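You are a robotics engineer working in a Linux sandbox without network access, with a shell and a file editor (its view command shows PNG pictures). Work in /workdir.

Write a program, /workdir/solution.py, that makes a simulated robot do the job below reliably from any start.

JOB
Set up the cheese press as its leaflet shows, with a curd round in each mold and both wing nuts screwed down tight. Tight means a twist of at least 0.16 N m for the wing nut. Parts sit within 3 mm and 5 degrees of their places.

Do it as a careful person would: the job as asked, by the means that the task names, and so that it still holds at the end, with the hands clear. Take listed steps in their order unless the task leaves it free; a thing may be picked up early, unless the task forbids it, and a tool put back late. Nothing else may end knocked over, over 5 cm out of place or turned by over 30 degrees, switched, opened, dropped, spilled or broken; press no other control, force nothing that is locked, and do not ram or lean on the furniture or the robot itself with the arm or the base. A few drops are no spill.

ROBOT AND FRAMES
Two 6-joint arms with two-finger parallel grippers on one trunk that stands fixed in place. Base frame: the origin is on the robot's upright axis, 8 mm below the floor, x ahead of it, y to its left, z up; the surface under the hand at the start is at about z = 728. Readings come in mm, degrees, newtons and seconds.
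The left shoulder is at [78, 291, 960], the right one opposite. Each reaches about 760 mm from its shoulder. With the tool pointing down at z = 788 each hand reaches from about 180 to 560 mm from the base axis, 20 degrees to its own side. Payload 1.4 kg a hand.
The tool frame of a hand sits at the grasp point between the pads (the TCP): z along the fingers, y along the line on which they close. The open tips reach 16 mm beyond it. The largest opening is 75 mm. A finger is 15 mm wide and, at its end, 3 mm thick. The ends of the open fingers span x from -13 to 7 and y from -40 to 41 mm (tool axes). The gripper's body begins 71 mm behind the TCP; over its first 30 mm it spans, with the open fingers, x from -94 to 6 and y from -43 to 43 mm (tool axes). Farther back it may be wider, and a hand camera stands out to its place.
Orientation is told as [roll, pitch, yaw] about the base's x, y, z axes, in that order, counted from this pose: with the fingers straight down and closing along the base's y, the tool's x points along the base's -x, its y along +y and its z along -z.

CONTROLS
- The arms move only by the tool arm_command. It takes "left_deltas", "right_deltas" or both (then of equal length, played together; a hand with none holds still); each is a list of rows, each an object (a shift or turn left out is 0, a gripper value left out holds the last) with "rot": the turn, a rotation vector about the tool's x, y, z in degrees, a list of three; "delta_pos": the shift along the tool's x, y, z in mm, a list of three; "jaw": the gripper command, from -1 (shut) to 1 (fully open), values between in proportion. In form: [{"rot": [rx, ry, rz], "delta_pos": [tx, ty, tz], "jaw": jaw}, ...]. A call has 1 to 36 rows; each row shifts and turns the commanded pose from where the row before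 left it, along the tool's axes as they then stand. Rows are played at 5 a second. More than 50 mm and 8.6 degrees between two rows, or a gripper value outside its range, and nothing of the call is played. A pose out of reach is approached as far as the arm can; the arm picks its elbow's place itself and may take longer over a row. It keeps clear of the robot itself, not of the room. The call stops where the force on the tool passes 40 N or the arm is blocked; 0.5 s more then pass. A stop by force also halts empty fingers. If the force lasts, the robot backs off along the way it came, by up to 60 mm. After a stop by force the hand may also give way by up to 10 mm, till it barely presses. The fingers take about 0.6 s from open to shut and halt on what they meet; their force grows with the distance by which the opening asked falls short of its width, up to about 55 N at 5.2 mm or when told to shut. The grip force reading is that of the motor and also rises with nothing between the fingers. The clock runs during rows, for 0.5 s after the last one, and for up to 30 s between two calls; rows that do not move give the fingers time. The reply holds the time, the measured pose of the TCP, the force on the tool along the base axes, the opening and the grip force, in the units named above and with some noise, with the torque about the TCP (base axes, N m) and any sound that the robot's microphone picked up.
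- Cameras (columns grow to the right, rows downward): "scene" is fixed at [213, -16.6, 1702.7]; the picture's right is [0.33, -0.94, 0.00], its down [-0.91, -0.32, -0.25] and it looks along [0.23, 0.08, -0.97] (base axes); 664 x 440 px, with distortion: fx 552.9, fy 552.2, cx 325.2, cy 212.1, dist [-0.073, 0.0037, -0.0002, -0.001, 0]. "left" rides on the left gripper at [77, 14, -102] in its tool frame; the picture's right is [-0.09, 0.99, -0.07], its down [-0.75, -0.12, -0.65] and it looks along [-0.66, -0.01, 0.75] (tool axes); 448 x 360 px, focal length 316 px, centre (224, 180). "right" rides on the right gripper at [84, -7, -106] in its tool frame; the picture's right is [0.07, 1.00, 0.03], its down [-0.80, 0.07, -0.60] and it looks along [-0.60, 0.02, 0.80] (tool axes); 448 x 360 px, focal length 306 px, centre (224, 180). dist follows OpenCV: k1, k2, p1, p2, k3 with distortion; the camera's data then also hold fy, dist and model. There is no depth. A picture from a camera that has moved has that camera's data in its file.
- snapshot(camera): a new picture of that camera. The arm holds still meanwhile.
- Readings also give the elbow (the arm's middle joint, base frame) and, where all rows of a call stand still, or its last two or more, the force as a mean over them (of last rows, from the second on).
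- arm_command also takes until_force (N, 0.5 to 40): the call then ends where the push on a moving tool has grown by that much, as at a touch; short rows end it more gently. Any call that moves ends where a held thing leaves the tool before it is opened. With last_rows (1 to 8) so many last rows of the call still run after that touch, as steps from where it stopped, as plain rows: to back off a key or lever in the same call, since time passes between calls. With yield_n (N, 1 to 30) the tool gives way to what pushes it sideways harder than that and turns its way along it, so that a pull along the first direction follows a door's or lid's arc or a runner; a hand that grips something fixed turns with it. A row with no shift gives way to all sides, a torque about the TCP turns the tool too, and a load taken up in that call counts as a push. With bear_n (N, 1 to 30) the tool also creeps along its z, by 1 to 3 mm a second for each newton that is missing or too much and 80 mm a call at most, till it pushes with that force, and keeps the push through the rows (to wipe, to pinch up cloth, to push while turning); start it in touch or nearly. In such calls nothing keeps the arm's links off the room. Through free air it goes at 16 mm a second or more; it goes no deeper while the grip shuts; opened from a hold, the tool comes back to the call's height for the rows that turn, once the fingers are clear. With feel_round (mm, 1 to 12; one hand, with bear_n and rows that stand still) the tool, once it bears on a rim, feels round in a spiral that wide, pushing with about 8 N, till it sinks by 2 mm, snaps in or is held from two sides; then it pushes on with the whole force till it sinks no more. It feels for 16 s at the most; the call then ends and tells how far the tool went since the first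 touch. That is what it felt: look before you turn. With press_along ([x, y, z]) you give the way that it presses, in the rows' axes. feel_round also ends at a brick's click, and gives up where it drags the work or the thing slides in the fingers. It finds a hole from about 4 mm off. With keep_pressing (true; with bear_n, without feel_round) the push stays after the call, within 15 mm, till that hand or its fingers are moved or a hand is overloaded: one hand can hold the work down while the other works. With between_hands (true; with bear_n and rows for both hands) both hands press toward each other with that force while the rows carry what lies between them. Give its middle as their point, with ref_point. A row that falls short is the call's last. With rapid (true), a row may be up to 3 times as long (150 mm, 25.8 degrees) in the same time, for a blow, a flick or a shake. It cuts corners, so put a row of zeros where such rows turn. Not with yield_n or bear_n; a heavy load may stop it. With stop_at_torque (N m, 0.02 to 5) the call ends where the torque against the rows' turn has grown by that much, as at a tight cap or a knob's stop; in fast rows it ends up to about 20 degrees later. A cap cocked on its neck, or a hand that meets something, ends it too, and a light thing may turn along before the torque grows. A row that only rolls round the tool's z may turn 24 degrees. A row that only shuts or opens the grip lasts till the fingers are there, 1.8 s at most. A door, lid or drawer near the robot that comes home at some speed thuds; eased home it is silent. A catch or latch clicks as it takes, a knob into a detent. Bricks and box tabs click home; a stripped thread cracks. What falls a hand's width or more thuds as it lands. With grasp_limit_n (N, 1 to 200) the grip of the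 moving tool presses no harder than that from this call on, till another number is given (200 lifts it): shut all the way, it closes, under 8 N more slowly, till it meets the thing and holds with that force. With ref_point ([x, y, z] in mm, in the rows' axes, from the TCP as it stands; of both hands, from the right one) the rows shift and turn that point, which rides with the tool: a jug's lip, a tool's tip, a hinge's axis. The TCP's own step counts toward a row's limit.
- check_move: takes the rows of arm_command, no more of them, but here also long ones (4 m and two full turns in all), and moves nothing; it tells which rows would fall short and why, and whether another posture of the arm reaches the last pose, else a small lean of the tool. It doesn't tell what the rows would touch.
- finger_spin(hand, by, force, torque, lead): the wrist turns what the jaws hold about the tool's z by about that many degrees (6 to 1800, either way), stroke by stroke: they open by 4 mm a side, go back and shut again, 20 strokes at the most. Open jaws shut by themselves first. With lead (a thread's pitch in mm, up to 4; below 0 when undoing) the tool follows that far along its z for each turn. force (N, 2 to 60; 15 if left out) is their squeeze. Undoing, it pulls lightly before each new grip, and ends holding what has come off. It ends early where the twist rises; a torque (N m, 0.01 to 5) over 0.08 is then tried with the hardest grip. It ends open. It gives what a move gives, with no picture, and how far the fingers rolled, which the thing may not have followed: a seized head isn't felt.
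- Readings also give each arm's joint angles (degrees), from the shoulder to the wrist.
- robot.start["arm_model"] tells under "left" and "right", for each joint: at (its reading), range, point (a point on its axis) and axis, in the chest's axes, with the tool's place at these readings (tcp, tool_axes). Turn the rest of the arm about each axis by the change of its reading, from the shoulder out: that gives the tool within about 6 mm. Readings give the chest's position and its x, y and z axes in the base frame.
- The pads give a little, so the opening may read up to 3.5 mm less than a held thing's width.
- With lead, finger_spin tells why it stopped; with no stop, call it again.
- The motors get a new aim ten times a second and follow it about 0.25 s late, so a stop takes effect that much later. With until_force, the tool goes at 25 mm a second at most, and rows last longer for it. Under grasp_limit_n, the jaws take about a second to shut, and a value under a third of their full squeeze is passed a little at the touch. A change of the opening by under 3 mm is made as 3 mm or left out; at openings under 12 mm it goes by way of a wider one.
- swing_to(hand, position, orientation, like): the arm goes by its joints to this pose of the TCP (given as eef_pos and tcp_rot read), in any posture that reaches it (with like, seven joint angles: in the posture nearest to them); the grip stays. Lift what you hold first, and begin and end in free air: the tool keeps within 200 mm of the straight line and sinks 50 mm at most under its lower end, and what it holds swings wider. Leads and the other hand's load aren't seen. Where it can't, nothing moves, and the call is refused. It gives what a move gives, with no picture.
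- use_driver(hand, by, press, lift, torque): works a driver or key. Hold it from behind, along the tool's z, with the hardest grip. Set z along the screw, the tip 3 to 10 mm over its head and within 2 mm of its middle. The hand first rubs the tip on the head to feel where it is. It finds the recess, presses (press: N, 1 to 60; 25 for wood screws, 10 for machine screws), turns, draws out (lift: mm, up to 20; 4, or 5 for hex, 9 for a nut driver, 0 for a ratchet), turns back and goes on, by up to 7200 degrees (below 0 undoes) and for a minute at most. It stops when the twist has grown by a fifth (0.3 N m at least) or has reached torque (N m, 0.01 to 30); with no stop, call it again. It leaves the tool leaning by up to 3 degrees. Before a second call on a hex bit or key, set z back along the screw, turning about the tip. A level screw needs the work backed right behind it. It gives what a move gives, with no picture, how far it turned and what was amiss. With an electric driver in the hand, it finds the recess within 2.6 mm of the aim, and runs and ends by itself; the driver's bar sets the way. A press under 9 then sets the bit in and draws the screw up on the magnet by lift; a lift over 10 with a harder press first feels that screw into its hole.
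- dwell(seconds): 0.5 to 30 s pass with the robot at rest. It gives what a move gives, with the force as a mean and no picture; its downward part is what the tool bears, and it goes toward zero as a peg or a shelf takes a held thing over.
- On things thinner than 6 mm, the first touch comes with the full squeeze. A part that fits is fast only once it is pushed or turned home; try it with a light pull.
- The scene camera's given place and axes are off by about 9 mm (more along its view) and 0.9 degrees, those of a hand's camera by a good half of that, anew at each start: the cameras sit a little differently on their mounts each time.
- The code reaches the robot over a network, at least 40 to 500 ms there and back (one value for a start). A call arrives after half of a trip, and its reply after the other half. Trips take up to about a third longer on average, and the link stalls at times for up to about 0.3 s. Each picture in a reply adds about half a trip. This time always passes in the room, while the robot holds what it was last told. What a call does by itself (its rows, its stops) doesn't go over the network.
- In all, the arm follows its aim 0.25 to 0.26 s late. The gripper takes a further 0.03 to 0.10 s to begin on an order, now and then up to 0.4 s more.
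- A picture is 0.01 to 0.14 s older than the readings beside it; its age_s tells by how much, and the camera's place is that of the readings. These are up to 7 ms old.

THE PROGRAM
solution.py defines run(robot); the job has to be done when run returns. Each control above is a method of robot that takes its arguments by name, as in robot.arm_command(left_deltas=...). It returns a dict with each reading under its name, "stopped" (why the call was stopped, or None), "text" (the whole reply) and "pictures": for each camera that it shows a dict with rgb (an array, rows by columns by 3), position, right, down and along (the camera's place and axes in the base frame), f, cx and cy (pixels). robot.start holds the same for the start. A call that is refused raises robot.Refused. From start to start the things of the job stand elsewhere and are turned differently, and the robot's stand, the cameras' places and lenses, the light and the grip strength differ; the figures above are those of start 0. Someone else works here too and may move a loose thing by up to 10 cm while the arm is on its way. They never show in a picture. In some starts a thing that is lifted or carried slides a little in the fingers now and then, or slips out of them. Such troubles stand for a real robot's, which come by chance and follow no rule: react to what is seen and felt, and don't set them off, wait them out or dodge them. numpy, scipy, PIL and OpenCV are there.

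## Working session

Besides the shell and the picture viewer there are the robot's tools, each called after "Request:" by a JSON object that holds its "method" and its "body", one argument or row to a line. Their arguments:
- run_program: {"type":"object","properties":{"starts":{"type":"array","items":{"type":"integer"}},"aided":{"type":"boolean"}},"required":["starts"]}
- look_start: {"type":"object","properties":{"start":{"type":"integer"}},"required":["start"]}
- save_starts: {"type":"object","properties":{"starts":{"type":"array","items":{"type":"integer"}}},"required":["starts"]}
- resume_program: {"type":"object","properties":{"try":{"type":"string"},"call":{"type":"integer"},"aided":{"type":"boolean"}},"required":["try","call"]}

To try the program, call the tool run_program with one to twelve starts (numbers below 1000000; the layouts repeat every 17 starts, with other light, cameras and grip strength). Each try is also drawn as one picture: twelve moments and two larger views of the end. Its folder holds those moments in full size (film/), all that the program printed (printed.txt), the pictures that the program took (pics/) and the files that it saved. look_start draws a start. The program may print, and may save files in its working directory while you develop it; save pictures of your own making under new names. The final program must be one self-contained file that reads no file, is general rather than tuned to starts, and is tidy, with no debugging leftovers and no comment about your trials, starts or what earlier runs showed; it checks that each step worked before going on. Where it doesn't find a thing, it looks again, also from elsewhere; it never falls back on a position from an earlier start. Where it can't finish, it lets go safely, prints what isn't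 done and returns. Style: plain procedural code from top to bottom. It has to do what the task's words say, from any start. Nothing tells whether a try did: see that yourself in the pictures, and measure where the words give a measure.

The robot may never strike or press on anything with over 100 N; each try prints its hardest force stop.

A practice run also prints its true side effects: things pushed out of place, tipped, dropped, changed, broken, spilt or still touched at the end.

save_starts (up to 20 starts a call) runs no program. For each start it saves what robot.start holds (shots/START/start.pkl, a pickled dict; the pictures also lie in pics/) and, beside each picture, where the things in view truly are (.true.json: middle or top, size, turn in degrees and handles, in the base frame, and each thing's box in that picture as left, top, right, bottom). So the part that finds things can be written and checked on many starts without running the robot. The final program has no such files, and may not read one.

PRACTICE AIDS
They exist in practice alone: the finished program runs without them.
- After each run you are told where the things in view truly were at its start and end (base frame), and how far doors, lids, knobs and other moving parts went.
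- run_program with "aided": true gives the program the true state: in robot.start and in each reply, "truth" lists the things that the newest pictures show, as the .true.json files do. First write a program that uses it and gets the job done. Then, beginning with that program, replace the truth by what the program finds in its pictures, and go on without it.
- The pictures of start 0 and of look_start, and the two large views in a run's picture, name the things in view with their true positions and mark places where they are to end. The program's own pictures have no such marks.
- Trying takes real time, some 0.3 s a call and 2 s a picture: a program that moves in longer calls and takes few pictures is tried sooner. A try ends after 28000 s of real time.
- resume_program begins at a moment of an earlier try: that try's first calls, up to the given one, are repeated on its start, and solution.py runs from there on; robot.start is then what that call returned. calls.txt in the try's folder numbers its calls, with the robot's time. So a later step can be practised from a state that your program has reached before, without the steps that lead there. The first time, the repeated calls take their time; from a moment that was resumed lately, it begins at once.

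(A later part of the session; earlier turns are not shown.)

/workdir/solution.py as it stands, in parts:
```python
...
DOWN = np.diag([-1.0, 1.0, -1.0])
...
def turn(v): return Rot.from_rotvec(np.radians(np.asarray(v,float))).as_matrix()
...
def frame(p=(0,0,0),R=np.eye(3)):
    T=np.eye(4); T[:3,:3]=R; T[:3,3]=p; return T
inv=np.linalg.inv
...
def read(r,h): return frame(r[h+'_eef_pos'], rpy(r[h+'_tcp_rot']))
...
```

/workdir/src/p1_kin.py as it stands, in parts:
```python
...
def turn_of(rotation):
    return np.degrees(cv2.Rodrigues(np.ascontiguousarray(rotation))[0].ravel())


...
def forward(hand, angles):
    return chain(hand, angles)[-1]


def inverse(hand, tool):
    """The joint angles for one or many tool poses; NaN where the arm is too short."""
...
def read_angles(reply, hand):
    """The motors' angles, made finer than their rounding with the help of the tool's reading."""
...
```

```bash
cd /workdir && cat src/p3_shape.py; cat dev/lib.py dev/ed.py dev/common.py
```

```text
# ---------------------------------------------------------------- the parts' shapes

def circle(radius, x=0.0):
    return dict(radius=radius, centre=np.array([x, 0.0]))


def polygon(corners):
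    corners = np.array(corners, float)
    normals = unit(np.roll(corners, -1, 0) - corners) @ [[0, -1], [1, 0]]
    normals *= np.sign(dot(normals, corners - corners.mean(0)))[:, None]
    return dict(corners=corners, normals=normals, levels=dot(normals, corners))


def rectangle(length, width):
    return polygon(np.array([[1, 1], [-1, 1], [-1, -1], [1, -1]]) * [length / 2, width / 2])


def solid(section, low, high, holes=(), rotation=np.eye(3), creases=True):
    """A section with holes, drawn out from low to high along the z axis of rotation."""
    return dict(section=section, low=low, high=high, holes=holes, rotation=rotation, creases=creases)


def along_section(section, spacing):
    """Points round a section and the direction in which it runs at each."""
    if 'radius' in section:
        angle = np.linspace(0, 2 * np.pi, max(12, int(6.3 * section['radius'] / spacing)), endpoint=False)
        out = np.c_[np.cos(angle), np.sin(angle)]
        return section['centre'] + out * section['radius'], out @ [[0, 1], [-1, 0]]
    places, ways = [], []
    for a, b in zip(section['corners'], np.roll(section['corners'], -1, 0)):
        count = max(1, round(norm(b - a) / spacing))
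        places += [a + (b - a) * (k + 0.5) / count for k in range(count)]
        ways += [unit(b - a)] * count
    return np.array(places), np.array(ways)


def shape(spacing, *solids):
    """Edge samples (place, direction, radius of a cylinder's outline) and surface points of solids."""
    edges, skin = [], []
    for piece in solids:
        low, high, rotation = piece['low'], piece['high'], piece['rotation']
        count = max(1, round((high - low) / spacing))
        heights = low + (high - low) * (np.arange(count) + 0.5) / count
        section, rows = piece['section'], []
        for outline, z in itertools.product((section, *piece['holes']), (low, high)):
            rows += [(*place, z, *way, 0, 0) for place, way in zip(*along_section(outline, spacing))]
        if 'radius' in section:
            rows += [(*section['centre'], z, *Z, side * section['radius']) for z in heights for side in (1, -1)]
        elif piece['creases']:
            rows += [(*corner, z, *Z, 0) for z in heights for corner in section['corners']]
        edges.append(np.array(rows) @ block_diag(rotation, rotation, 1).T)
        skin += [rotation @ [*place, z] for place in along_section(section, 9)[0]
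                 for z in np.linspace(low, high, 2 + int((high - low) / 12))]
    skin = np.array(skin)
    middle = (skin.min(0) + skin.max(0)) / 2
    return dict(solids=solids, edges=np.vstack(edges), skin=skin, middle=middle,
                height=skin[:, 2].max(), reach=norm(skin - middle, axis=1).max() + 3)


ROD_X, ROD_RADIUS, ROD_TOP, BASE_TOP = 84.5, 3.9, 171.9, 19.4
SEAT_X, SEAT_TOP, PAN_FLOOR, PAN_RIM = 33.0, 5.8, 2.9, 13.5
WING = np.array([[7.5, 1.5], [15.5, 7], [20.1, 14.5], [19.5, 19.5], [14.5, 20.3], [7.5, 12]])
UPRIGHT_PLATE = np.array([X, Z, -Y]).T
SHAPES = {
    'board': shape(12, solid(rectangle(550, 338), -12, 0, creases=False)),
    'base': shape(7, solid(rectangle(211, 99.7), 0, BASE_TOP),
                  *[solid(circle(ROD_RADIUS, x), BASE_TOP, ROD_TOP) for x in (ROD_X, -ROD_X)]),
    'pan': shape(6, solid(rectangle(142, 75), 0, PAN_RIM, [rectangle(137, 70)], creases=False),
                 solid(rectangle(137, 70), 1, PAN_FLOOR, creases=False),
                 *[solid(circle(24, x), PAN_FLOOR, SEAT_TOP) for x in (SEAT_X, -SEAT_X)],
                 *[solid(circle(9.5, x), 0, 21.3, [circle(4.8, x)]) for x in (ROD_X, -ROD_X)]),
    'bar': shape(6, solid(rectangle(201.5, 30.6), 0, 17.4, [circle(4.8, x) for x in (ROD_X, -ROD_X)])),
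    'curd': shape(5, solid(circle(23), 2, 34.4), solid(circle(21), 0, 36.4)),
    'mold': shape(5, solid(circle(27.8), 0, 57.6, [circle(25)])),
    'follower': shape(4, solid(circle(23.75), 0, 7.7), solid(circle(10.6), 7.7, 40.2)),
    'spring': shape(3, solid(circle(8.5), 0.4, 24.7, [circle(6)])),
    'washer': shape(3, solid(circle(12), 0, 8.7, [circle(4.6)])),
    'nut': shape(2.5, solid(circle(7.8), 0, 10.5, [circle(4)]),
                 *[solid(polygon(WING * [side, 1]), -1.4, 1.4, rotation=UPRIGHT_PLATE, creases=False)
                   for side in (1, -1)]),
}


def new_thing(kind, pose):
    return dict(kind=kind, pose=pose, size=np.full(3, WORLD['scale']), score=0.0)


def sized(thing):
    return thing['pose'] * np.r_[thing['size'], 1]


def middle(thing):
    return point(sized(thing), SHAPES[thing['kind']]['middle'])


def section_distance(section, places):
    if 'radius' in section:
        return norm(places - section['centre'], axis=-1) - section['radius']
    return (places @ section['normals'].T - section['levels']).max(-1)


def distance(thing, points):
    """How far each point is from the thing; below zero inside it."""
    local, least = carry(inv(sized(thing)), points), np.inf
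    for piece in SHAPES[thing['kind']]['solids']:
        p = local @ piece['rotation']
        flat = section_distance(piece['section'], p[..., :2])
        for hole in piece['holes']:
            flat = np.maximum(flat, -section_distance(hole, p[..., :2]))
        tall = np.maximum(piece['low'] - p[..., 2], p[..., 2] - piece['high'])
        least = np.minimum(least, np.where((flat > 0) & (tall > 0), np.hypot(flat, tall), np.maximum(flat, tall)))
    return least


def section_span(section, start, way):
    """Where lines enter and leave a section, in multiples of way."""
    if 'radius' in section:
        start = start - section['centre']
        a, b = dot(way, way) + 1e-12, dot(start, way)
        half = np.sqrt(np.maximum(b * b - a * (dot(start, start) - section['radius'] ** 2), 0))
        return (-b - half) / a, (-b + half) / a
    rate = way @ section['normals'].T + 1e-12
    meet = (section['levels'] - start @ section['normals'].T) / rate
    return np.where(rate < 0, meet, -1e6).max(-1), np.where(rate > 0, meet, 1e6).min(-1)


def hides(thing, points, eyes):
    """Whether the thing stands between each point and its eye."""
    back = inv(sized(thing))
    start = carry(back, points)
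    way = carry(back, eyes) - start
    length, inside = norm(way, axis=-1), 0
    for piece in SHAPES[thing['kind']]['solids']:
        p, w = start @ piece['rotation'], way / length[..., None] @ piece['rotation'] + 1e-12
        a, b = (piece['low'] - p[..., 2]) / w[..., 2], (piece['high'] - p[..., 2]) / w[..., 2]
        first, last = np.maximum(np.minimum(a, b), 0), np.minimum(np.maximum(a, b), length)
        for section in (piece['section'], *piece['holes']):
            enter, leave = section_span(section, p[..., :2], w[..., :2])
            through = np.maximum(np.minimum(leave, last) - np.maximum(enter, first), 0)
            inside = inside + (through if section is piece['section'] else -through)
    return inside > 0.6


# ---------------------------------------------------------------- fitting shapes to pictures

def visible_edges(thing, views, others):
    """The thing's edge samples that show: view number, place and direction in the thing's frame."""
    pose, edges = sized(thing), SHAPES[thing['kind']]['edges']
    eyes = np.array([view['pose'][:3, 3] for view in views])
    to_eye = carry(inv(pose), eyes)[:, None] - edges[:, :3]
    sideways = cross(edges[:, 3:6], to_eye)
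    lean = np.minimum(abs(edges[:, 6:]) / (norm(sideways, axis=-1, keepdims=True) + 1e-9), 1)
    local = edges[:, :3] + (unit(sideways) * edges[:, 6:] * np.sqrt(1 - lean ** 2)
                            + unit(cross(sideways, edges[:, 3:6])) * abs(edges[:, 6:]) * lean)
    points = carry(pose, local)
    shown = np.array([sample(view['free'], project(view, p[None])[0])[0] > 0.9 for view, p in zip(views, points)])
    number, index = np.nonzero(shown & (lean[..., 0] < 0.8) & (norm(sideways, axis=-1) > 0.1 * norm(to_eye, axis=-1)))
    keep = ~hides(thing, points[number, index], eyes[number])
    centre = middle(thing)
    for other in others:
        away = middle(other) - centre
        aside = norm(cross(unit(eyes - centre), away), axis=1).min()
        if other is not thing and aside < SHAPES[thing['kind']]['reach'] + SHAPES[other['kind']]['reach']:
            keep &= ~hides(other, points[number, index], eyes[number])
    return number[keep], local[number[keep], index[keep]], edges[index[keep], 3:6]


def find_edges(views, number, points, ways, reach):
    """Looks to both sides of each edge sample for an edge in its picture.

    Gives how many pixels off the edge lies, how clear it is (0 to 1), and the pixels per mm
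    by which a shift of the sample moves it toward that side.
    """
    poses = np.array([view['pose'] for view in views])[number]
    focal = np.array([view['f'] for view in views])[number, None]
    local = np.einsum('ni,nij->nj', points - poses[:, :3, 3], poses[:, :3, :3])
    depth = np.maximum(local[:, 2:], 1)
    plane = cross(local, np.einsum('ni,nij->nj', ways, poses[:, :3, :3]))
    plane /= norm(plane[:, :2], axis=1, keepdims=True) + 1e-9
    normal = plane[:, :2]
    steps = np.arange(-np.ceil(reach) - 1, np.ceil(reach) + 2)
    pixels = (local[:, :2] / depth * focal)[:, None] + steps[:, None] * normal[:, None]
    field = np.zeros(pixels.shape, np.float32)
    for k in np.unique(number):
        at = pixels[number == k] + views[k]['centre']
        field[number == k] = sample(views[k]['edges'], at) * sample(views[k]['free'], at)[..., None]
    response = dot(field, np.c_[normal[:, 0] ** 2 - normal[:, 1] ** 2, 2 * normal[:, 0] * normal[:, 1]][:, None])
    before, here, after = response[:, :-2], np.maximum(response[:, 1:-1], 0), response[:, 2:]
    clear = here ** 2 / (here ** 2 + 1) * here ** 2 / (dot(field, field)[:, 1:-1] + 1e-9)
    clear *= (here > before) & (here >= after)
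    best = np.arange(len(points)), (clear * np.exp(-(steps[1:-1] / reach) ** 2)).argmax(1)
    bend = np.maximum(2 * here[best] - before[best] - after[best], 1e-6)
    offset = steps[1:-1][best[1]] + np.clip((after[best] - before[best]) / (2 * bend), -0.5, 0.5)
    return offset, clear[best], np.einsum('nij,nj->ni', poses[:, :3, :3], plane) * focal / depth


def freedom(shift, rise, lean, spin, grow=1e-5):
    """How far a fit may move a thing: a covariance of its shift, turn and three scales."""
    return block_diag(np.diag(np.square([shift, shift, rise, lean, lean, spin])),
                      grow ** 2 * np.ones((3, 3)) + 1e-10 * np.eye(3))


def fit(things, freedoms, views, reaches=(8, 6, 4, 3, 2, 2), slack=1.0, others=()):
    """Moves the things till their edges lie on those of the pictures, and scores them.

    Each camera may be off by slack mm (one number, or one for each view). A thing's entry
    'rides' names an earlier thing that it is fixed to.
    """
    count = 9 * len(things)
    prior = block_diag(*map(inv, freedoms), np.diag(np.repeat(np.ones(len(views)) * slack, 3) ** -2.0))
    state = np.zeros(len(prior))
    lead = [next((j for j, t in enumerate(things) if t is thing.get('rides')), k) for k, thing in enumerate(things)]
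    for round_number, reach in enumerate((*reaches, 2)):
        if round_number % 3 == 0 or round_number == len(reaches):
            samples = [visible_edges(thing, views, [*things, *others]) for thing in things]
        slopes, offsets, clears = [], [], []
        pivots = [middle(things[k]) for k in lead]
        for thing, k, pivot, (number, local, ways) in zip(things, lead, pivots, samples):
            pose = sized(thing)
            points = carry(pose, local)
            offset, clear, pull = find_edges(views, number, points - state[count:].reshape(-1, 3)[number],
                                             ways @ pose[:3, :3].T, reach)
            slope = np.zeros((len(points), len(state)))
            slope[:, 9 * k:9 * k + 9] = np.c_[pull, np.radians(cross(points - pivot, pull)), pull @ pose[:3, :3] * local]
            slope[np.arange(len(points))[:, None], count + 3 * number[:, None] + np.arange(3)] = -pull
            slopes.append(slope), offsets.append(offset), clears.append(clear)
            support = clear * np.exp(-(offset / np.maximum(1.2, 0.8 * norm(pull, axis=1))) ** 2)
            thing['shown'] = np.bincount(number, minlength=len(views))
            thing['scores'] = np.bincount(number, support, len(views)) / (thing['shown'] + 2)
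            thing['score'] = support.sum() / (len(support) + 10)
        if round_number == len(reaches):
            return
        slope, offset, clear = np.vstack(slopes), np.concatenate(offsets), np.concatenate(clears)
        step = np.zeros(len(state))
        for tolerance in (reach, reach / 2, reach / 3):
            weighted = slope.T * clear / (1 + ((offset - slope @ step) / tolerance) ** 2) ** 2 / (1 + tolerance ** 2)
            step = np.linalg.solve(weighted @ slope + prior, weighted @ offset - prior @ state)
        state += step
        for thing, k, pivot in zip(things, lead, pivots):
            shift, rotation, grow = step[9 * k:9 * k + 9].reshape(3, 3)
            thing['pose'] = frame(pivot + shift, turn(rotation)) @ frame(-pivot) @ thing['pose']
            thing['size'] = thing['size'] * (1 + grow)


import glob,os,pickle,time,sys
os.environ.setdefault('OPENBLAS_NUM_THREADS','1')
for _f in sorted(glob.glob('/workdir/src/p*.py')): exec(compile(open(_f).read(),_f,'exec'))
np.set_printoptions(precision=2,suppress=True,linewidth=200)
WORLD['level']=np.eye(4)
def oldlog(run,n):
    L=[e for e in pickle.load(open(f'/workdir/runs/{run}_start{n}/log.pkl','rb')) if e['h']!='scene']
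    s=pickle.load(open(f'/workdir/shots/{n}/start.pkl','rb'))
    for h in HANDS: ARMS[h]=dict(calibration=CALIBRATION.copy(),mount=inv(forward(h,read_angles(s,h)))@camera_pose(s['pictures'][h]))
    V=[]
    for e in L:
        q=read_angles(e['r'],e['h']); v=make_view(e['h'],e['pic'],q,np.tanh((e['q']-q)/.2),e['r'][e['h']+'_grip_width']); v['tag']=e.get('tag','cal'); v['e']=e; V.append(v)
    return V
def grid(ims,cols,name='/workdir/dev/v.png',gamma=.8):
    ims=list(ims)
    while len(ims)%cols: ims.append(ims[0]*0)
    im=np.vstack([np.hstack(ims[i:i+cols]) for i in range(0,len(ims),cols)])
    cv2.imwrite(name,(255*(np.clip(im,0,255)/255.)**gamma).astype(np.uint8)[...,::-1])
NAMES={'press base':'base','drip pan':'pan','pressure bar':'bar','curd round':'curd','cheese mold':'mold','wooden follower':'follower','blue spring':'spring','thick washer':'washer','wing nut':'nut'}
def overlay(v,things,size=300,pad=1.15,others=(),c=None,r=None,dots=True):
    c=middle(things[0]) if c is None else c; px,d=project(v,c); r=(r or SHAPES[things[0]['kind']]['reach']*pad)*v['f']/d; k=size/2/r
    M=np.array([[k,0,size/2-k*px[0]],[0,k,size/2-k*px[1]]]); im=cv2.warpAffine(v['rgb'],M,(size,size),flags=cv2.INTER_CUBIC)
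    for t in things if dots else []:
        n,l,w=visible_edges(t,[v],[*things,*others])
        for p in project(v,carry(sized(t),l))[0]*k+M[:,2]: cv2.circle(im,(int(p[0]*16),int(p[1]*16)),12,(255,0,0),-1,cv2.LINE_AA,4)
    return im
def seen(t,V,n):
    c=middle(t); sk=carry(sized(t),SHAPES[t['kind']]['skin'])
    return sorted(V,key=lambda v:-sample(v['free'],project(v,sk[None])[0]).mean()**3/norm(v['pose'][:3,3]-c))[:n]
import glob
def rep(a,b,n=1):
    hits=[f for f in sorted(glob.glob('/workdir/src/p*.py')) if a in open(f).read()]
    assert len(hits)==1 or (hits and n==0),('hits',hits,a[:80])
    for f in hits:
        s=open(f).read(); assert n==0 or s.count(a)==n,('count',s.count(a),a[:80])
        open(f,'w').write(s.replace(a,b))
def func(name,new):
    import re
    for f in sorted(glob.glob('/workdir/src/p*.py')):
        s=open(f).read(); m=re.search(r'^def %s\(.*?\n\n\n'%name,s,re.S|re.M)
        if m:
            open(f,'w').write(s[:m.start()]+(new.strip('\n')+'\n\n\n' if new else '')+s[m.end():]); return
    raise Exception('no '+name)
import json,pickle,numpy as np,cv2
def load(n):
    s=pickle.load(open(f'/workdir/shots/{n}/start.pkl','rb'))
    th={}
    out=[]
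    for c in ['scene','left','right']:
        for t in json.load(open(f'/workdir/shots/{n}/pics/000_{c}.true.json'))['things']:
            k=(t['name'],tuple(t.get('centre',t.get('top',[]))))
            if k not in th:
                th[k]=dict(t); th[k]['boxes']={}; out.append(th[k])
            if 'box' in t: th[k]['boxes'][c]=t['box']
    return s,out
```

```bash
cd /workdir && cat solution.py; cat dev/kin.py; cat dev/t2.py dev/t4.py dev/t5.py; ls runs/008_start15 runs/008_start15/film | head -40
```

```text
import numpy as np, pickle, time
from scipy.spatial.transform import Rotation as Rot
DOWN = np.diag([-1.0, 1.0, -1.0])
SIDE = {'left': 1.0, 'right': -1.0}
HANDS = ('left', 'right')
AXES = np.eye(3)[[2, 1, 1, 1, 0, 2]]
LINKS = np.array([[20, 0, 0], [0, 0, 264], [245, 0, 60], [0, 0, -74], [0, 0, 0], [-44, 0, -166.3]], float)
Q_LOW = np.array([-148, -88, -88, -178, -88, -118.0])
Q_HIGH = np.array([148, 118, 85, -2, 88, 118.0])
def turn(v): return Rot.from_rotvec(np.radians(np.asarray(v,float))).as_matrix()
def rotvec(R): return np.degrees(Rot.from_matrix(R).as_rotvec())
def frame(p=(0,0,0),R=np.eye(3)):
    T=np.eye(4); T[:3,:3]=R; T[:3,3]=p; return T
inv=np.linalg.inv
def rpy(r): return Rot.from_euler('xyz', r, degrees=True).as_matrix() @ DOWN
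def read(r,h): return frame(r[h+'_eef_pos'], rpy(r[h+'_tcp_rot']))
def chain(h,q):
    T=frame([60,300*SIDE[h],960.1]); out=[]
    for a,l,v in zip(AXES,LINKS,q):
        T=T@frame(R=turn(a*v)); out.append(T); T=T@frame(l)
    return out+[T@frame(R=DOWN)]
def fk(h,q): return chain(h,q)[-1]
def ik(h,T):
    R=T[:3,:3]@DOWN
    w=T[:3,3]-R@LINKS[5]-[60,300*SIDE[h],960.1]
    q0=np.arctan2(w[1],w[0]); c,s=np.cos(q0),np.sin(q0)
    M=np.array([[c,s,0],[-s,c,0],[0,0,1]])@R
    q4=-np.arcsin(M[1,2]); pitch=np.arctan2(M[0,2],M[2,2]); q5=np.arctan2(M[1,0],M[1,1])
    x=np.hypot(w[0],w[1])-20+74*np.sin(pitch); z=w[2]+74*np.cos(pitch)
    d=np.hypot(x,z); L=np.hypot(245,60)
    ce=(d*d-264**2-L*L)/(2*264*L)
    if abs(ce)>1: return None
    e=np.arccos(ce); q1=np.arctan2(x,z)-np.arctan2(L*np.sin(e),264+L*ce); q2=e-np.arctan2(245,60)
    return np.degrees([q0,q1,q2,pitch-q1-q2,q4,q5])
def joints(r,h):
    j=r[h+'_joint angles']; s=SIDE[h]
    return np.array([-s*j[0],j[1],j[3]-90,j[4]-90,s*(j[5]-90),s*j[6]])
def row(A,B):
    D=inv(A)@B
    return dict(delta_pos=D[:3,3].tolist(),rot=rotvec(D[:3,:3]).tolist())
def jpath(h,qa,qb):
    for n in range(1,100):
        Ts=[fk(h,qa+(qb-qa)*i/n) for i in range(n+1)]
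        rows=[row(a,b) for a,b in zip(Ts,Ts[1:])]
        if all(np.linalg.norm(r['delta_pos'])<45 and np.linalg.norm(r['rot'])<8 for r in rows): return rows
def run(robot):
    S={h:ik(h,read(robot.start,h)) for h in HANDS}
    log=[]; rng=np.random.default_rng(1)
    truth=robot.start['truth']
    def go(h,q,pad=3,**k):
        rows=jpath(h,S[h],q)+[k]*pad
        for i in range(0,len(rows),36):
            r=robot.arm_command(**{h+'_deltas':rows[i:i+36]})
            if r['stopped'] or 'reach' in r['text']: print(r['text'][-400:],r['stopped']); pickle.dump(log,open('log.pkl','wb')); raise SystemExit
        S[h]=q
        return r
    def snap(h,r,tag=''):
        s=robot.snapshot(camera=h); log.append(dict(h=h,r=r,q=S.get(h),Q=dict(S),pic=s['pictures'][h],truth=s['truth'],tag=tag))
    m={'left':np.ones(6),'right':np.array([-1,1,1,1,-1,-1])}
    home=np.array([0,-15,22,-12,0,0.])
    for h in HANDS: r=go(h,home*m[h])
    for h in HANDS:
        for p,o in [((290,280,985),(0,0,0)),((400,300,975),(0,0,-60)),((420,300,975),(25,0,-100)),((430,180,975),(15,-20,-110)),((400,100,975),(0,0,-10)),((330,40,975),(-25,5,-30)),((330,80,975),(0,0,45)),((380,120,985),(-20,-15,70)),((260,120,975),(0,10,-30)),((270,200,975),(25,-10,-30)),((300,240,975),(-25,-20,-10))]:
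            q=ik('left',frame(p,rpy(o)))
            if q is None or (q>Q_HIGH-2).any() or (q<Q_LOW+2).any(): print('skip',p,q); continue
            snap(h,go(h,q*m[h]),'cal')
        r=go(h,home*m[h])
        for j in (0,-1,1): snap(h,go(h,home*m[h],pad=6,jaw=j),'jaw')
    # the right camera looks at the left gripper
    go('right',ik('right',frame((330,-190,1040),turn([0,0,75])@rpy([0,-62,0]))))
    for yaw,j in ((-25,1),(-25,-1),(20,-1),(70,-1),(70,1),(-70,1),(-110,1),(-110,-1)):
        snap('right',go('left',ik('left',frame((340,100,975),rpy([0,0,yaw]))),pad=6,jaw=j),'grip')
    go('right',home*m['right'],jaw=1); go('left',home,jaw=1)
    for h,names in (('left',['wing nut','thick washer','curd round','blue spring','wooden follower','cheese mold']),('right',['wing nut','wooden follower'])):
        for nm in names:
            t=max([t for t in truth if t['name']==nm],key=lambda t:t['centre'][1]*SIDE[h]); c=np.array(t['centre'])
            for yaw in ((0,-50,60) if 'nut' in nm else (0,)):
                for pitch in (0,-15,-30,-45):
                    q=ik(h,frame([c[0]-5,c[1]+(40*SIDE[h] if 'spr' in nm else 0),max(t['foot_top_z'][1]+45,805)],rpy([0,pitch,yaw])))
                    if q is not None and q[2]>-45: break
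                snap(h,go(h,q),nm)
        go(h,home*m[h])
    pickle.dump(log,open('log.pkl','wb'))
import numpy as np, pickle, time
from scipy.spatial.transform import Rotation as Rot
DOWN = np.diag([-1.0, 1.0, -1.0])
SIDE = {'left': 1.0, 'right': -1.0}
HANDS = ('left', 'right')
AXES = np.eye(3)[[2, 1, 1, 1, 0, 2]]
LINKS = np.array([[20, 0, 0], [0, 0, 264], [245, 0, 60], [0, 0, -74], [0, 0, 0], [-44, 0, -166.3]], float)
Q_LOW = np.array([-148, -88, -88, -178, -88, -118.0])
Q_HIGH = np.array([148, 118, 85, -2, 88, 118.0])
def turn(v): return Rot.from_rotvec(np.radians(np.asarray(v,float))).as_matrix()
def rotvec(R): return np.degrees(Rot.from_matrix(R).as_rotvec())
def frame(p=(0,0,0),R=np.eye(3)):
    T=np.eye(4); T[:3,:3]=R; T[:3,3]=p; return T
inv=np.linalg.inv
def rpy(r): return Rot.from_euler('xyz', r, degrees=True).as_matrix() @ DOWN
def read(r,h): return frame(r[h+'_eef_pos'], rpy(r[h+'_tcp_rot']))
def chain(h,q):
    T=frame([60,300*SIDE[h],960.1]); out=[]
    for a,l,v in zip(AXES,LINKS,q):
        T=T@frame(R=turn(a*v)); out.append(T); T=T@frame(l)
    return out+[T@frame(R=DOWN)]
def fk(h,q): return chain(h,q)[-1]
def ik(h,T):
    R=T[:3,:3]@DOWN
    w=T[:3,3]-R@LINKS[5]-[60,300*SIDE[h],960.1]
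    q0=np.arctan2(w[1],w[0]); c,s=np.cos(q0),np.sin(q0)
    M=np.array([[c,s,0],[-s,c,0],[0,0,1]])@R
    q4=-np.arcsin(M[1,2]); pitch=np.arctan2(M[0,2],M[2,2]); q5=np.arctan2(M[1,0],M[1,1])
    x=np.hypot(w[0],w[1])-20+74*np.sin(pitch); z=w[2]+74*np.cos(pitch)
    d=np.hypot(x,z); L=np.hypot(245,60)
    ce=(d*d-264**2-L*L)/(2*264*L)
    if abs(ce)>1: return None
    e=np.arccos(ce); q1=np.arctan2(x,z)-np.arctan2(L*np.sin(e),264+L*ce); q2=e-np.arctan2(245,60)
    return np.degrees([q0,q1,q2,pitch-q1-q2,q4,q5])
def joints(r,h):
    j=r[h+'_joint angles']; s=SIDE[h]
    return np.array([-s*j[0],j[1],j[3]-90,j[4]-90,s*(j[5]-90),s*j[6]])
def row(A,B):
    D=inv(A)@B
    return dict(delta_pos=D[:3,3].tolist(),rot=rotvec(D[:3,:3]).tolist())
def jpath(h,qa,qb):
    for n in range(1,100):
        Ts=[fk(h,qa+(qb-qa)*i/n) for i in range(n+1)]
        rows=[row(a,b) for a,b in zip(Ts,Ts[1:])]
        if all(np.linalg.norm(r['delta_pos'])<45 and np.linalg.norm(r['rot'])<8 for r in rows): return rows
from lib import *
V=oldlog('008',15); t=time.time(); print(calibrate([v for v in V if v['tag']=='cal']),time.time()-t)
for h in HANDS: print(ARMS[h]['calibration'][:12])
for v in V: locate_camera(v)
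A=[v['tool'][:3,3] for v in V[34:]]
cal={h:ARMS[h]['calibration'] for h in HANDS}
V7=oldlog('007',15); calibrate(V7+[v for v in V if v['tag']=='cal'])
for h in HANDS: print(ARMS[h]['calibration'][:12])
for v in V: locate_camera(v)
print((np.array(A)-[v['tool'][:3,3] for v in V[34:]]).T)
for v in V+V7: v.pop('looks',0)
pickle.dump((V,V7,ARMS),open('v15.pkl','wb'))
from lib import *
V,V7,A=pickle.load(open('v15.pkl','rb')); ARMS.update(A); WORLD['scale']=206/211
V=[v for v in V if v['tag']!='grip']
import common
T=[];I=[]
for t in common.load(15)[1]:
    if t['name'] not in NAMES: continue
    k=NAMES[t['name']]; best=None
    for R in ([turn(Z*t['yaw'])] if t['tilt']<45 else [turn(Z*(t['yaw']+a))@turn(X*90)@turn(Z*r) for a in (0,180) for r in (-18,18)]):
        th=new_thing(k,frame([-17.8,8.8,-3])@frame([440,0,750],turn([.1,.5,1.2]))@frame([-440,0,-750])@frame(t['centre'],R)@frame(-SHAPES[k]['middle']*WORLD['scale'])); vs=seen(th,V+V7[:22]+V7[24:],12)
        t0=time.time(); fit([th],[freedom(5,3,15,15)],vs,(10,8,6,4,3,3,2,2,2))
        if best is None or th['score']>best['score']: best=th
    th=best; print(k,middle(th)-t['centre'],'tilt %.1f'%tilt(th['pose']),t['tilt'],'%.2f'%th['score'],'%.3f'%(time.time()-t0),th['pose'][2,:3]); T.append((th,vs))
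pickle.dump([t for t,_ in T],open('t15.pkl','wb'))
for th,vs in T[:3]: I+=[overlay(vs[0],[th],450,.95)]
I+=[overlay(T[1][1][1],[T[1][0]],450,.95)]
for th,vs in T[3:8]+T[-2:]: I+=[overlay(vs[0],[th],450,1)]
I+=[overlay(T[-1][1][1],[T[-1][0]],450,1)]
grid(I,4)
from lib import *
import common
from scipy.spatial.transform import Rotation as Rot
for n in (1,7,12,15):
  V=oldlog('007',n); print(n,calibrate(V),np.std([v['slack'] for v in V],0))
  for h in HANDS: c=ARMS[h]['calibration']; print('  ',c[:6],c[13:17],c[19:23],c[24:])
  tr=common.load(n)[1]; WORLD['scale']=tr[0]['size'][0]/211; P=[];Q=[]
  for t in tr:
    k=NAMES.get(t['name'])
    if k not in ('curd','mold','follower','washer','bar') or t['tilt']: continue
    best=None
    for dx,dy in itertools.product((-10,0,10),repeat=2):
        th=new_thing(k,frame(np.add(t['centre'],[dx,dy,0]),turn(Z*t['yaw']))@frame(-SHAPES[k]['middle']*WORLD['scale'])); vs=seen(th,V,12)
        fit([th],[freedom(8,8,1,5)],vs,(10,8,6,4,3,3,2,2,2))
        if best is None or th['score']>best['score']: best=th
    if best['score']>.35: P.append(t['centre']); Q.append(middle(best))
  P,Q=np.array(P),np.array(Q); R=Rot.align_vectors(Q-Q.mean(0),P-P.mean(0))[0]
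  print('   gauge',len(P),(Q-P).mean(0),R.as_rotvec(degrees=True),'res',(R.apply(P-P.mean(0))-Q+Q.mean(0)).std(0),'scale',(Q-Q.mean(0)).std()/(P-P.mean(0)).std())
runs/008_start15:
calls.txt
film
film.png
log.pkl
pics
printed.txt
solution.py

runs/008_start15/film:
00_0s.png
01_11s.png
02_22s.png
03_35s.png
04_47s.png
05_58s.png
06_80s.png
07_92s.png
08_105s.png
09_123s.png
10_139s.png
11_151s.png
```

View /workdir/start0/pics/000_scene.png

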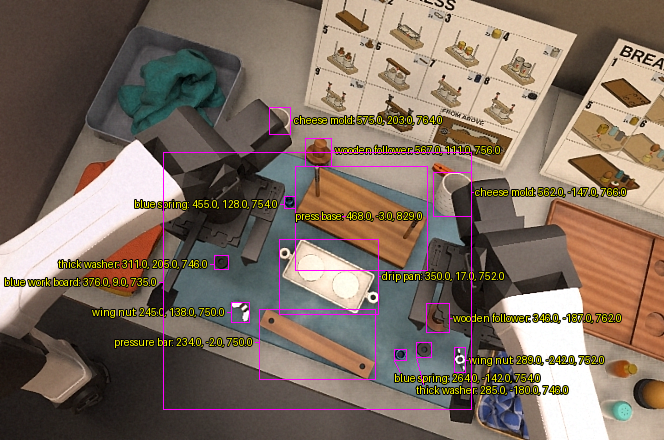

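View /workdir/dev/v.png

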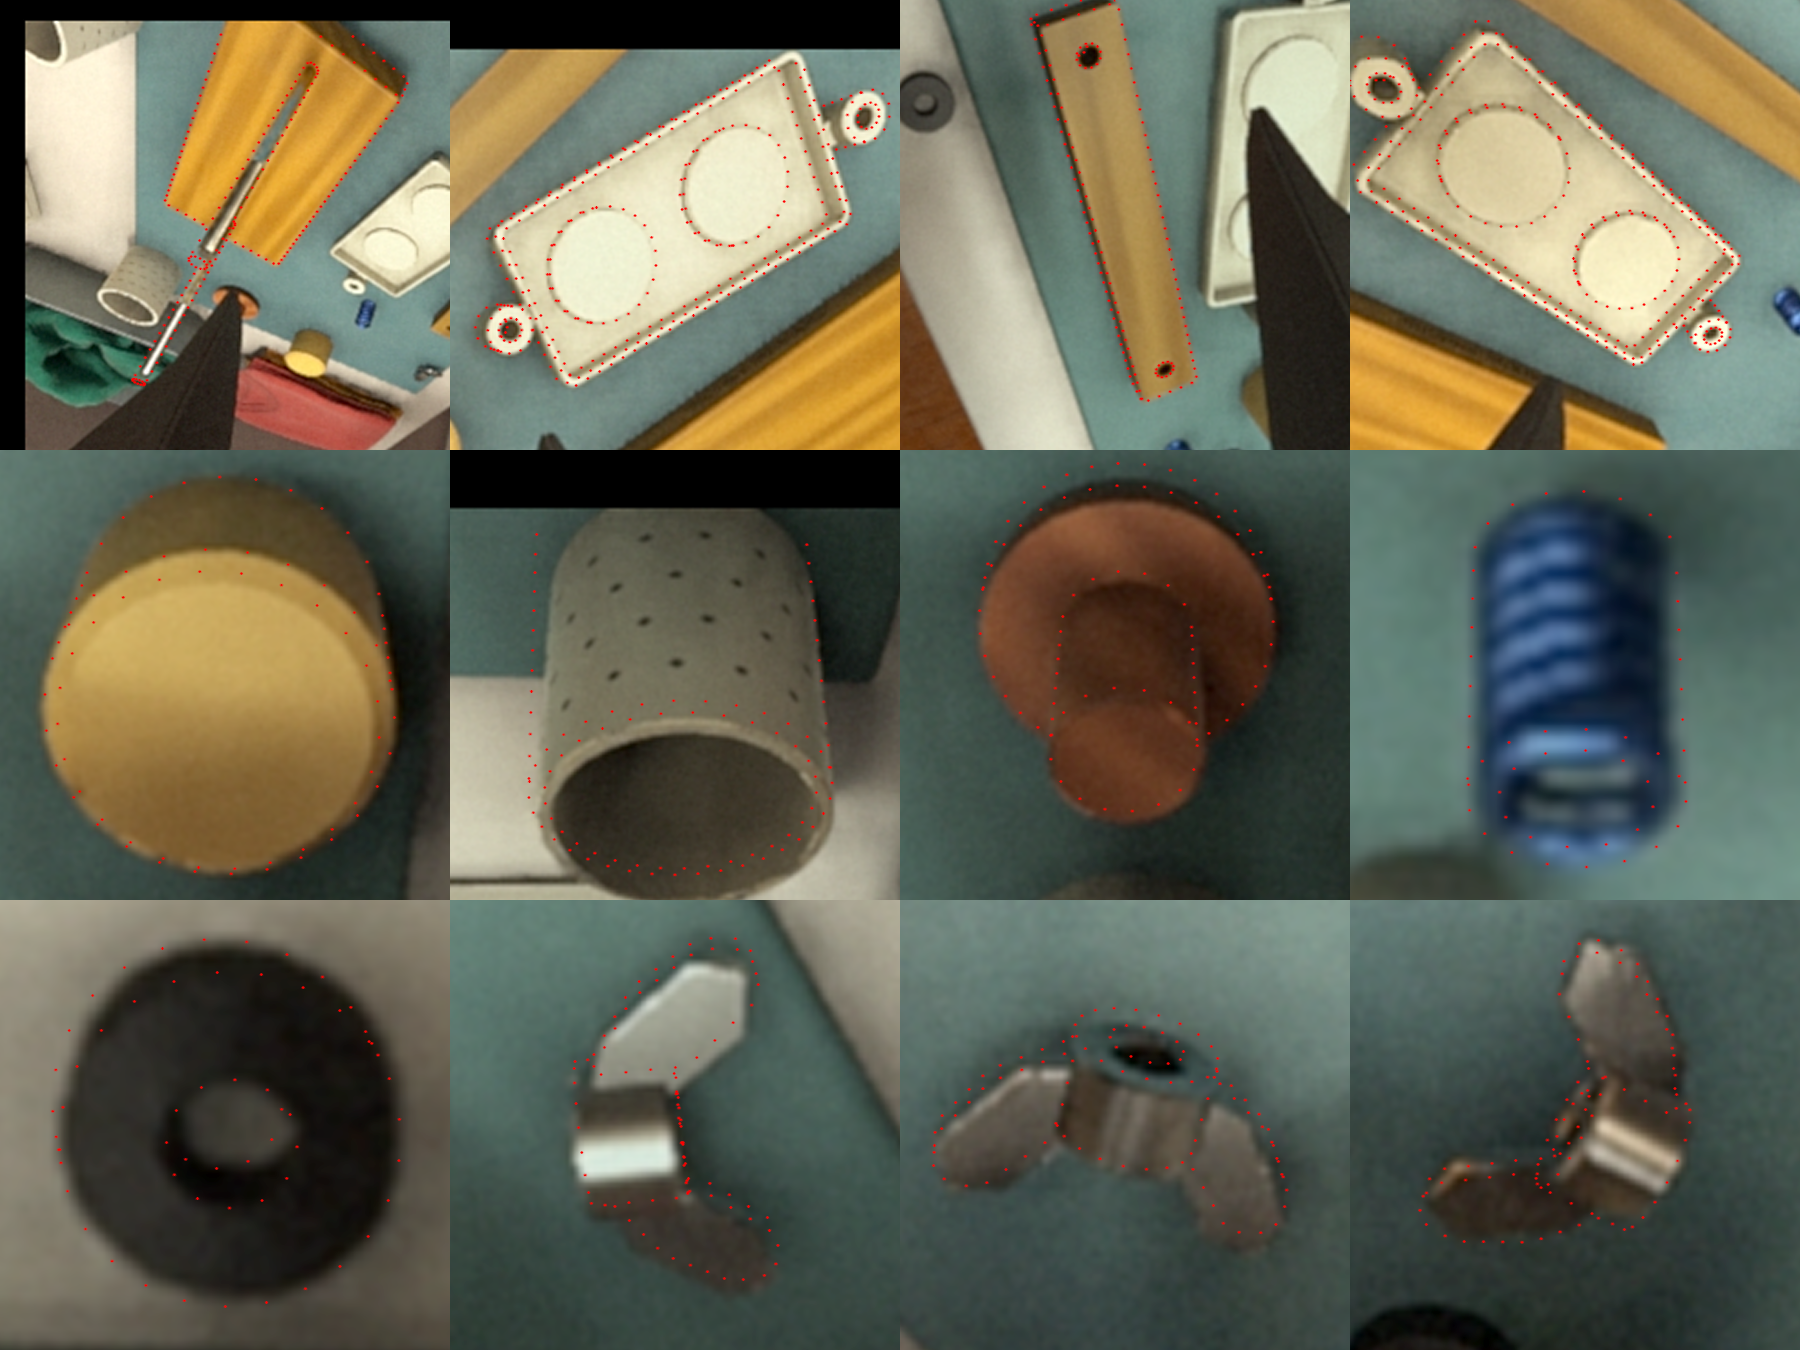

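```bash
cd /workdir && df -h . | tail -1 && cat > dev/build.py <<'EOF'
import glob,sys
src=''.join(open(f).read() for f in sorted(glob.glob('/workdir/src/p*.py')))
for x in sys.argv[1:]: src+=open(f'/workdir/dev/{x}.py').read()+'\n\n'
src=src.rstrip('\n')+'\n'
compile(src,'solution.py','exec'); open('/workdir/solution.py','w').write(src); print(src.count('\n'),'lines')
EOF
cat > dev/x1.py <<'EOF'
def run(robot):
    np.set_printoptions(precision=2,suppress=True,linewidth=200)
    h='left'; S=dict(c=read_angles(robot.start,h))
    def go(q,pad=3,**k):
        for n in range(1,100):
            P=forward(h,np.linspace(S['c'],q,n+1)); D=inv(P[:-1])@P[1:]
            rows=[dict(delta_pos=d[:3,3].tolist(),rot=turn_of(d[:3,:3]).tolist()) for d in D]
            if all(norm(r['delta_pos'])<45 and norm(r['rot'])<8 for r in rows): break
        r=robot.arm_command(left_deltas=rows+[{}]*pad,**k); S['c']=np.array(q); S['r']=r
        if r['stopped']: print(r['stopped'])
        return read_angles(r,h)
    q0=inverse(h,frame((340,110,960),turn(Z*-30)@DOWN)); print(q0)
    L=[]
    for s in (1,-1,1,-1,1,-1):
        go(q0-3*s,0); a=go(q0); L.append(q0-a); print('edge',s,q0-a,S['r']['left_contact_force'])
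    L=np.array(L); sag=L.mean(0); fr=(L[::2].mean(0)-L[1::2].mean(0))/2; print('sag',sag,'fr',fr)
    b=go(a+sag); print('park',b-a,S['r']['left_eef_pos'])
    for i in range(5):
        b=go(a+sag+[0,.05*(-1)**i,0,0,0,0]); print('tiny',b-a,S['r']['left_eef_pos'],S['r']['left_contact_force'])
    for j in (1,0,3,4):
        a=b
        for i in range(7):
            d=np.eye(6)[j]*(fr[j]+.12*(i-1)); b=go(a+sag+d,1); print('j',j,'%.2f'%(.12*(i-1)),b-a,S['r']['left_eef_pos'],S['r']['left_contact_force'])
    r=S['r']; a=b
    for i in range(2):
        r2=robot.swing_to(hand=h,position=r['left_eef_pos'],orientation=r['left_tcp_rot']); print('swing',read_angles(r2,h)-a,r2['clock']-r['clock'])
    print(r2['text'][-300:])
    S['c']=a
    for s in (1,-1,1,-1):
        go(q0-3*s,0); a=go(q0); print('edge',s,q0-a)
    r2=robot.swing_to(hand=h,position=[345,115,965],orientation=[0,0,-30]); S['c']=inverse(h,frame((345,115,965),turn(Z*-30)@DOWN)); print('swing',S['c']-read_angles(r2,h))
    for s in (1,-1,1,-1):
        go(q0-3*s,0); a=go(q0); print('edge',s,q0-a)
EOF
python dev/build.py x1
```

```text
/dev/vda        252G  2.1G   80G   3% /
645 lines
```

Request:
{"method": "run_program", "body": {
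  "starts": [15],
  "aided": true
}}

```text
start 15: the program ran to its end; ended at 73 s after 65 calls; force stops 0; side effects: none; picture: runs/009_start15/film.png
truly, at the start (base frame, mm): press base middle [519.0, -16.0, 821.0], turned -104.0 degrees; drip pan middle [402.0, 10.0, 748.0], turned 71.0 degrees; pressure bar middle [323.0, 16.0, 746.0], turned 84.0 degrees; curd round middle [445.0, 236.0, 755.0], turned -30.0 degrees; cheese mold middle [618.0, 205.0, 765.0], turned -120.0 degrees; wooden follower middle [533.0, 209.0, 757.0], turned -135.0 degrees; blue spring middle [408.0, 133.0, 749.0], turned -105.0 degrees; thick washer middle [268.0, 100.0, 729.0], turned -15.0 degrees; curd round middle [373.0, -133.0, 755.0], turned 37.0 degrees; cheese mold middle [638.0, -68.0, 759.0], turned 2.0 degrees; wooden follower middle [528.0, -247.0, 757.0], turned -29.0 degrees; blue spring middle [306.0, -145.0, 749.0], turned -92.0 degrees; thick washer middle [332.0, -177.0, 742.0], turned 44.0 degrees; wing nut middle [318.0, 210.0, 745.0], turned -121.0 degrees; wing nut middle [295.0, -204.0, 745.0], turned 30.0 degrees; blue work board middle [448.0, 3.0, 731.0], turned -96.0 degrees
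truly, at the end (base frame, mm): press base middle [519.0, -16.0, 821.0], turned -104.0 degrees; drip pan middle [402.0, 10.0, 748.0], turned 71.0 degrees; pressure bar middle [323.0, 16.0, 746.0], turned 84.0 degrees; curd round middle [445.0, 236.0, 755.0], turned -30.0 degrees; cheese mold middle [618.0, 205.0, 765.0], turned -120.0 degrees; wooden follower middle [533.0, 209.0, 757.0], turned -135.0 degrees; blue spring middle [408.0, 133.0, 749.0], turned -105.0 degrees; thick washer middle [268.0, 100.0, 729.0], turned -15.0 degrees; curd round middle [373.0, -133.0, 755.0], turned 37.0 degrees; cheese mold middle [638.0, -68.0, 759.0], turned 2.0 degrees; wooden follower middle [528.0, -247.0, 757.0], turned -29.0 degrees; blue spring middle [306.0, -145.0, 749.0], turned -92.0 degrees; thick washer middle [332.0, -177.0, 742.0], turned 44.0 degrees; wing nut middle [318.0, 210.0, 745.0], turned -121.0 degrees; wing nut middle [295.0, -204.0, 745.0], turned 30.0 degrees; blue work board middle [448.0, 3.0, 731.0], turned -96.0 degrees
3 -0.01] [336.7, 117.2, 946.3] [0.4, -1.0, -0.6]
j 0 0.12 [ 0.24 -0.02 -0.14  0.07  0.02 -0.  ] [336.9, 117.5, 946.3] [0.6, -1.1, 0.0]
j 0 0.24 [ 0.23 -0.03 -0.07  0.06  0.02 -0.  ] [336.7, 117.6, 946.1] [-1.3, -0.1, -0.5]
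j 0 0.36 [ 0.24 -0.02 -0.06  0.06  0.02 -0.  ] [336.7, 117.7, 946.0] [-3.2, 1.0, -1.7]
j 0 0.48 [ 0.42 -0.06 -0.07  0.07  0.01 -0.  ] [337.2, 118.5, 946.3] [-2.7, 0.8, -0.9]
j 0 0.60 [ 0.42 -0.06 -0.07  0.07  0.01 -0.  ] [337.2, 118.5, 946.3] [-2.6, 1.0, -0.8]
j 3 -0.12 [-0.08 -0.02 -0.02 -0.01  0.01 -0.  ] [337.1, 118.1, 946.5] [1.9, -1.2, 0.3]
j 3 0.00 [-0.07 -0.01 -0.06  0.04  0.01  0.1 ] [337.0, 118.1, 946.6] [0.6, -0.4, -0.3]
j 3 0.12 [-0.07 -0.01 -0.    0.41  0.01 -0.  ] [335.6, 119.1, 946.8] [-2.6, 0.8, -2.1]
j 3 0.24 [-0.08 -0.   -0.03  0.47  0.01 -0.  ] [335.5, 119.1, 946.9] [-1.4, 0.1, -0.6]
j 3 0.36 [-0.08 -0.   -0.03  0.47  0.01 -0.  ] [335.5, 119.1, 946.9] [-0.5, -0.5, -0.8]
j 3 0.48 [-0.06 -0.05 -0.01  0.44  0.02 -0.  ] [335.6, 119.2, 947.0] [0.0, -0.4, 0.4]
j 3 0.60 [-0.06 -0.05 -0.01  0.44  0.02 -0.  ] [335.6, 119.2, 947.0] [-0.6, -1.3, -0.2]
j 4 -0.12 [-0.05  0.06 -0.08  0.05  0.08  0.01] [335.6, 119.1, 947.0] [0.8, -1.1, -0.8]
j 4 0.00 [-0.04  0.04 -0.02  0.02  0.08  0.  ] [335.6, 119.2, 946.9] [-1.4, 0.5, -0.7]
j 4 0.12 [-0.03  0.06 -0.08  0.05  0.09  0.  ] [335.7, 119.2, 947.0] [-0.1, -0.4, -0.6]
j 4 0.24 [-0.03  0.06 -0.08  0.05  0.09  0.  ] [335.7, 119.2, 947.0] [0.1, -0.8, -0.2]
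j 4 0.36 [-0.    0.06 -0.08  0.05  0.1  -0.  ] [335.8, 119.4, 947.0] [0.4, 0.0, -0.3]
j 4 0.48 [-0.08  0.08 -0.05  0.06  0.71 -0.  ] [336.4, 120.6, 946.8] [-0.3, 0.7, -0.8]
j 4 0.60 [-0.08  0.08 -0.05  0.06  0.71 -0.  ] [336.4, 120.6, 946.8] [-1.2, 0.8, -1.1]
swing [-0.03  0.02 -0.   -0.02 -0.11  0.  ] 0.7000000000000028
swing [-0.03  0.02 -0.   -0.02 -0.11  0.  ] 1.5
0.4, 1.5, -0.2]
right_wrist_torque: [0.0, 0.01, -0.01]
right_grip_width: 74.9
right_finger_force: 0.1
right_joint angles: [33.9, 19.9, 0.0, 85.0, 75.1, 89.9, 33.0]
right_elbow: [150.9, -239.0, 1208.0]
chest position: [-0.0, -0.1, 960.1]
chest axes: [[1.0, 0.0, 0.0], [0.0, 1.0, 0.0], [0.0, 0.0, 1.0]]
edge 1 [0.13 0.85 0.71 0.31 0.5  0.68]
edge -1 [-0.12 -1.21 -0.76 -0.51 -0.52 -0.71]
edge 1 [0.23 0.75 1.08 0.19 0.41 0.48]
edge -1 [ 0.05 -1.32 -0.81 -0.46 -0.48 -0.92]
swing [ 0.47 -0.84 -0.65  0.55 -0.49 -0.96]
edge 1 [0.21 0.93 0.46 0.58 0.39 0.48]
edge -1 [-0.07 -1.66 -0.19 -0.88 -0.49 -0.72]
edge 1 [0.11 1.1  0.39 0.43 0.4  0.58]
edge -1 [ 0.02 -0.92 -1.16 -0.4  -0.5  -0.72]
```

```bash
cd /workdir && cat $(ls -d runs/* | tail -1)/printed.txt | head -44
```

```text
[-33.68  24.63 -10.92 -13.71  -0.     3.68]
edge 1 [0.32 1.23 0.27 0.38 0.5  0.48] [-1.5, 0.2, 0.6]
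edge -1 [-0.18 -1.47 -0.71 -0.5  -0.2  -0.42] [-0.3, -0.5, -1.3]
edge 1 [0.36 1.22 0.14 0.77 0.52 0.48] [-1.1, 0.2, 1.2]
edge -1 [-0.02 -1.09 -0.93 -0.6  -0.62 -0.51] [0.1, 0.8, -1.0]
edge 1 [0.2  0.83 0.49 0.6  0.59 0.58] [0.0, -0.4, 1.3]
edge -1 [-0.28 -1.07 -1.14 -0.22 -0.4  -0.62] [-0.5, -0.6, -1.4]
sag [ 0.07 -0.06 -0.32  0.07  0.06 -0.  ] fr [0.23 1.15 0.61 0.51 0.47 0.52]
park [ 0.    0.    0.16 -0.04  0.    0.  ] [336.0, 115.5, 949.6]
tiny [ 0.01  0.    0.15 -0.05  0.01 -0.  ] [336.1, 115.5, 949.6] [0.0, 0.0, -0.4]
tiny [ 0.09  0.    0.16 -0.04 -0.    0.  ] [336.3, 115.9, 949.6] [-0.8, 1.0, -0.9]
tiny [ 0.06 -0.    0.16 -0.04 -0.02  0.01] [336.1, 115.7, 949.6] [-1.7, 0.5, -1.3]
tiny [ 0.06 -0.    0.16 -0.04 -0.02  0.01] [336.1, 115.7, 949.6] [-1.5, 2.0, -0.5]
tiny [ 0.06 -0.    0.16 -0.04 -0.02  0.01] [336.1, 115.7, 949.6] [-1.6, 0.2, -0.6]
j 1 -0.12 [ 0.08  0.04  0.13 -0.1  -0.01 -0.1 ] [336.2, 116.2, 948.8] [-1.9, 0.6, -0.3]
j 1 0.00 [ 0.09  0.04  0.13 -0.1  -0.   -0.1 ] [336.3, 116.3, 948.8] [-1.2, 1.0, -0.2]
j 1 0.12 [ 0.09  0.11  0.13 -0.07 -0.11 -0.1 ] [336.0, 116.1, 948.5] [-2.8, 2.2, -0.7]
j 1 0.24 [ 0.19  0.24  0.13 -0.1  -0.06 -0.11] [336.5, 116.7, 947.7] [-3.0, 1.6, -1.2]
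j 1 0.36 [ 0.23  0.24  0.13 -0.1  -0.08 -0.1 ] [336.6, 116.8, 947.7] [-3.0, 1.9, 0.1]
j 1 0.48 [ 0.08  0.62  0.16 -0.05 -0.01 -0.1 ] [335.8, 116.5, 945.6] [-3.7, 2.0, -1.0]
j 1 0.60 [ 0.08  0.62  0.16 -0.05 -0.01 -0.1 ] [335.8, 116.5, 945.6] [-3.0, 2.2, -1.3]
j 0 -0.12 [ 0.15 -0.03 -0.08  0.05  0.02 -0.01] [336.5, 117.2, 946.1] [-3.1, 1.5, -0.7]
j 0 0.00 [ 0.16 -0.02 -0.14  0.07  0.03 -0.01] [336.7, 117.2, 946.3] [0.4, -1.0, -0.6]
j 0 0.12 [ 0.24 -0.02 -0.14  0.07  0.02 -0.  ] [336.9, 117.5, 946.3] [0.6, -1.1, 0.0]
j 0 0.24 [ 0.23 -0.03 -0.07  0.06  0.02 -0.  ] [336.7, 117.6, 946.1] [-1.3, -0.1, -0.5]
j 0 0.36 [ 0.24 -0.02 -0.06  0.06  0.02 -0.  ] [336.7, 117.7, 946.0] [-3.2, 1.0, -1.7]
j 0 0.48 [ 0.42 -0.06 -0.07  0.07  0.01 -0.  ] [337.2, 118.5, 946.3] [-2.7, 0.8, -0.9]
j 0 0.60 [ 0.42 -0.06 -0.07  0.07  0.01 -0.  ] [337.2, 118.5, 946.3] [-2.6, 1.0, -0.8]
j 3 -0.12 [-0.08 -0.02 -0.02 -0.01  0.01 -0.  ] [337.1, 118.1, 946.5] [1.9, -1.2, 0.3]
j 3 0.00 [-0.07 -0.01 -0.06  0.04  0.01  0.1 ] [337.0, 118.1, 946.6] [0.6, -0.4, -0.3]
j 3 0.12 [-0.07 -0.01 -0.    0.41  0.01 -0.  ] [335.6, 119.1, 946.8] [-2.6, 0.8, -2.1]
j 3 0.24 [-0.08 -0.   -0.03  0.47  0.01 -0.  ] [335.5, 119.1, 946.9] [-1.4, 0.1, -0.6]
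j 3 0.36 [-0.08 -0.   -0.03  0.47  0.01 -0.  ] [335.5, 119.1, 946.9] [-0.5, -0.5, -0.8]
j 3 0.48 [-0.06 -0.05 -0.01  0.44  0.02 -0.  ] [335.6, 119.2, 947.0] [0.0, -0.4, 0.4]
j 3 0.60 [-0.06 -0.05 -0.01  0.44  0.02 -0.  ] [335.6, 119.2, 947.0] [-0.6, -1.3, -0.2]
j 4 -0.12 [-0.05  0.06 -0.08  0.05  0.08  0.01] [335.6, 119.1, 947.0] [0.8, -1.1, -0.8]
j 4 0.00 [-0.04  0.04 -0.02  0.02  0.08  0.  ] [335.6, 119.2, 946.9] [-1.4, 0.5, -0.7]
j 4 0.12 [-0.03  0.06 -0.08  0.05  0.09  0.  ] [335.7, 119.2, 947.0] [-0.1, -0.4, -0.6]
j 4 0.24 [-0.03  0.06 -0.08  0.05  0.09  0.  ] [335.7, 119.2, 947.0] [0.1, -0.8, -0.2]
j 4 0.36 [-0.    0.06 -0.08  0.05  0.1  -0.  ] [335.8, 119.4, 947.0] [0.4, 0.0, -0.3]
j 4 0.48 [-0.08  0.08 -0.05  0.06  0.71 -0.  ] [336.4, 120.6, 946.8] [-0.3, 0.7, -0.8]
j 4 0.60 [-0.08  0.08 -0.05  0.06  0.71 -0.  ] [336.4, 120.6, 946.8] [-1.2, 0.8, -1.1]
swing [-0.03  0.02 -0.   -0.02 -0.11  0.  ] 0.7000000000000028
swing [-0.03  0.02 -0.   -0.02 -0.11  0.  ] 1.5
```

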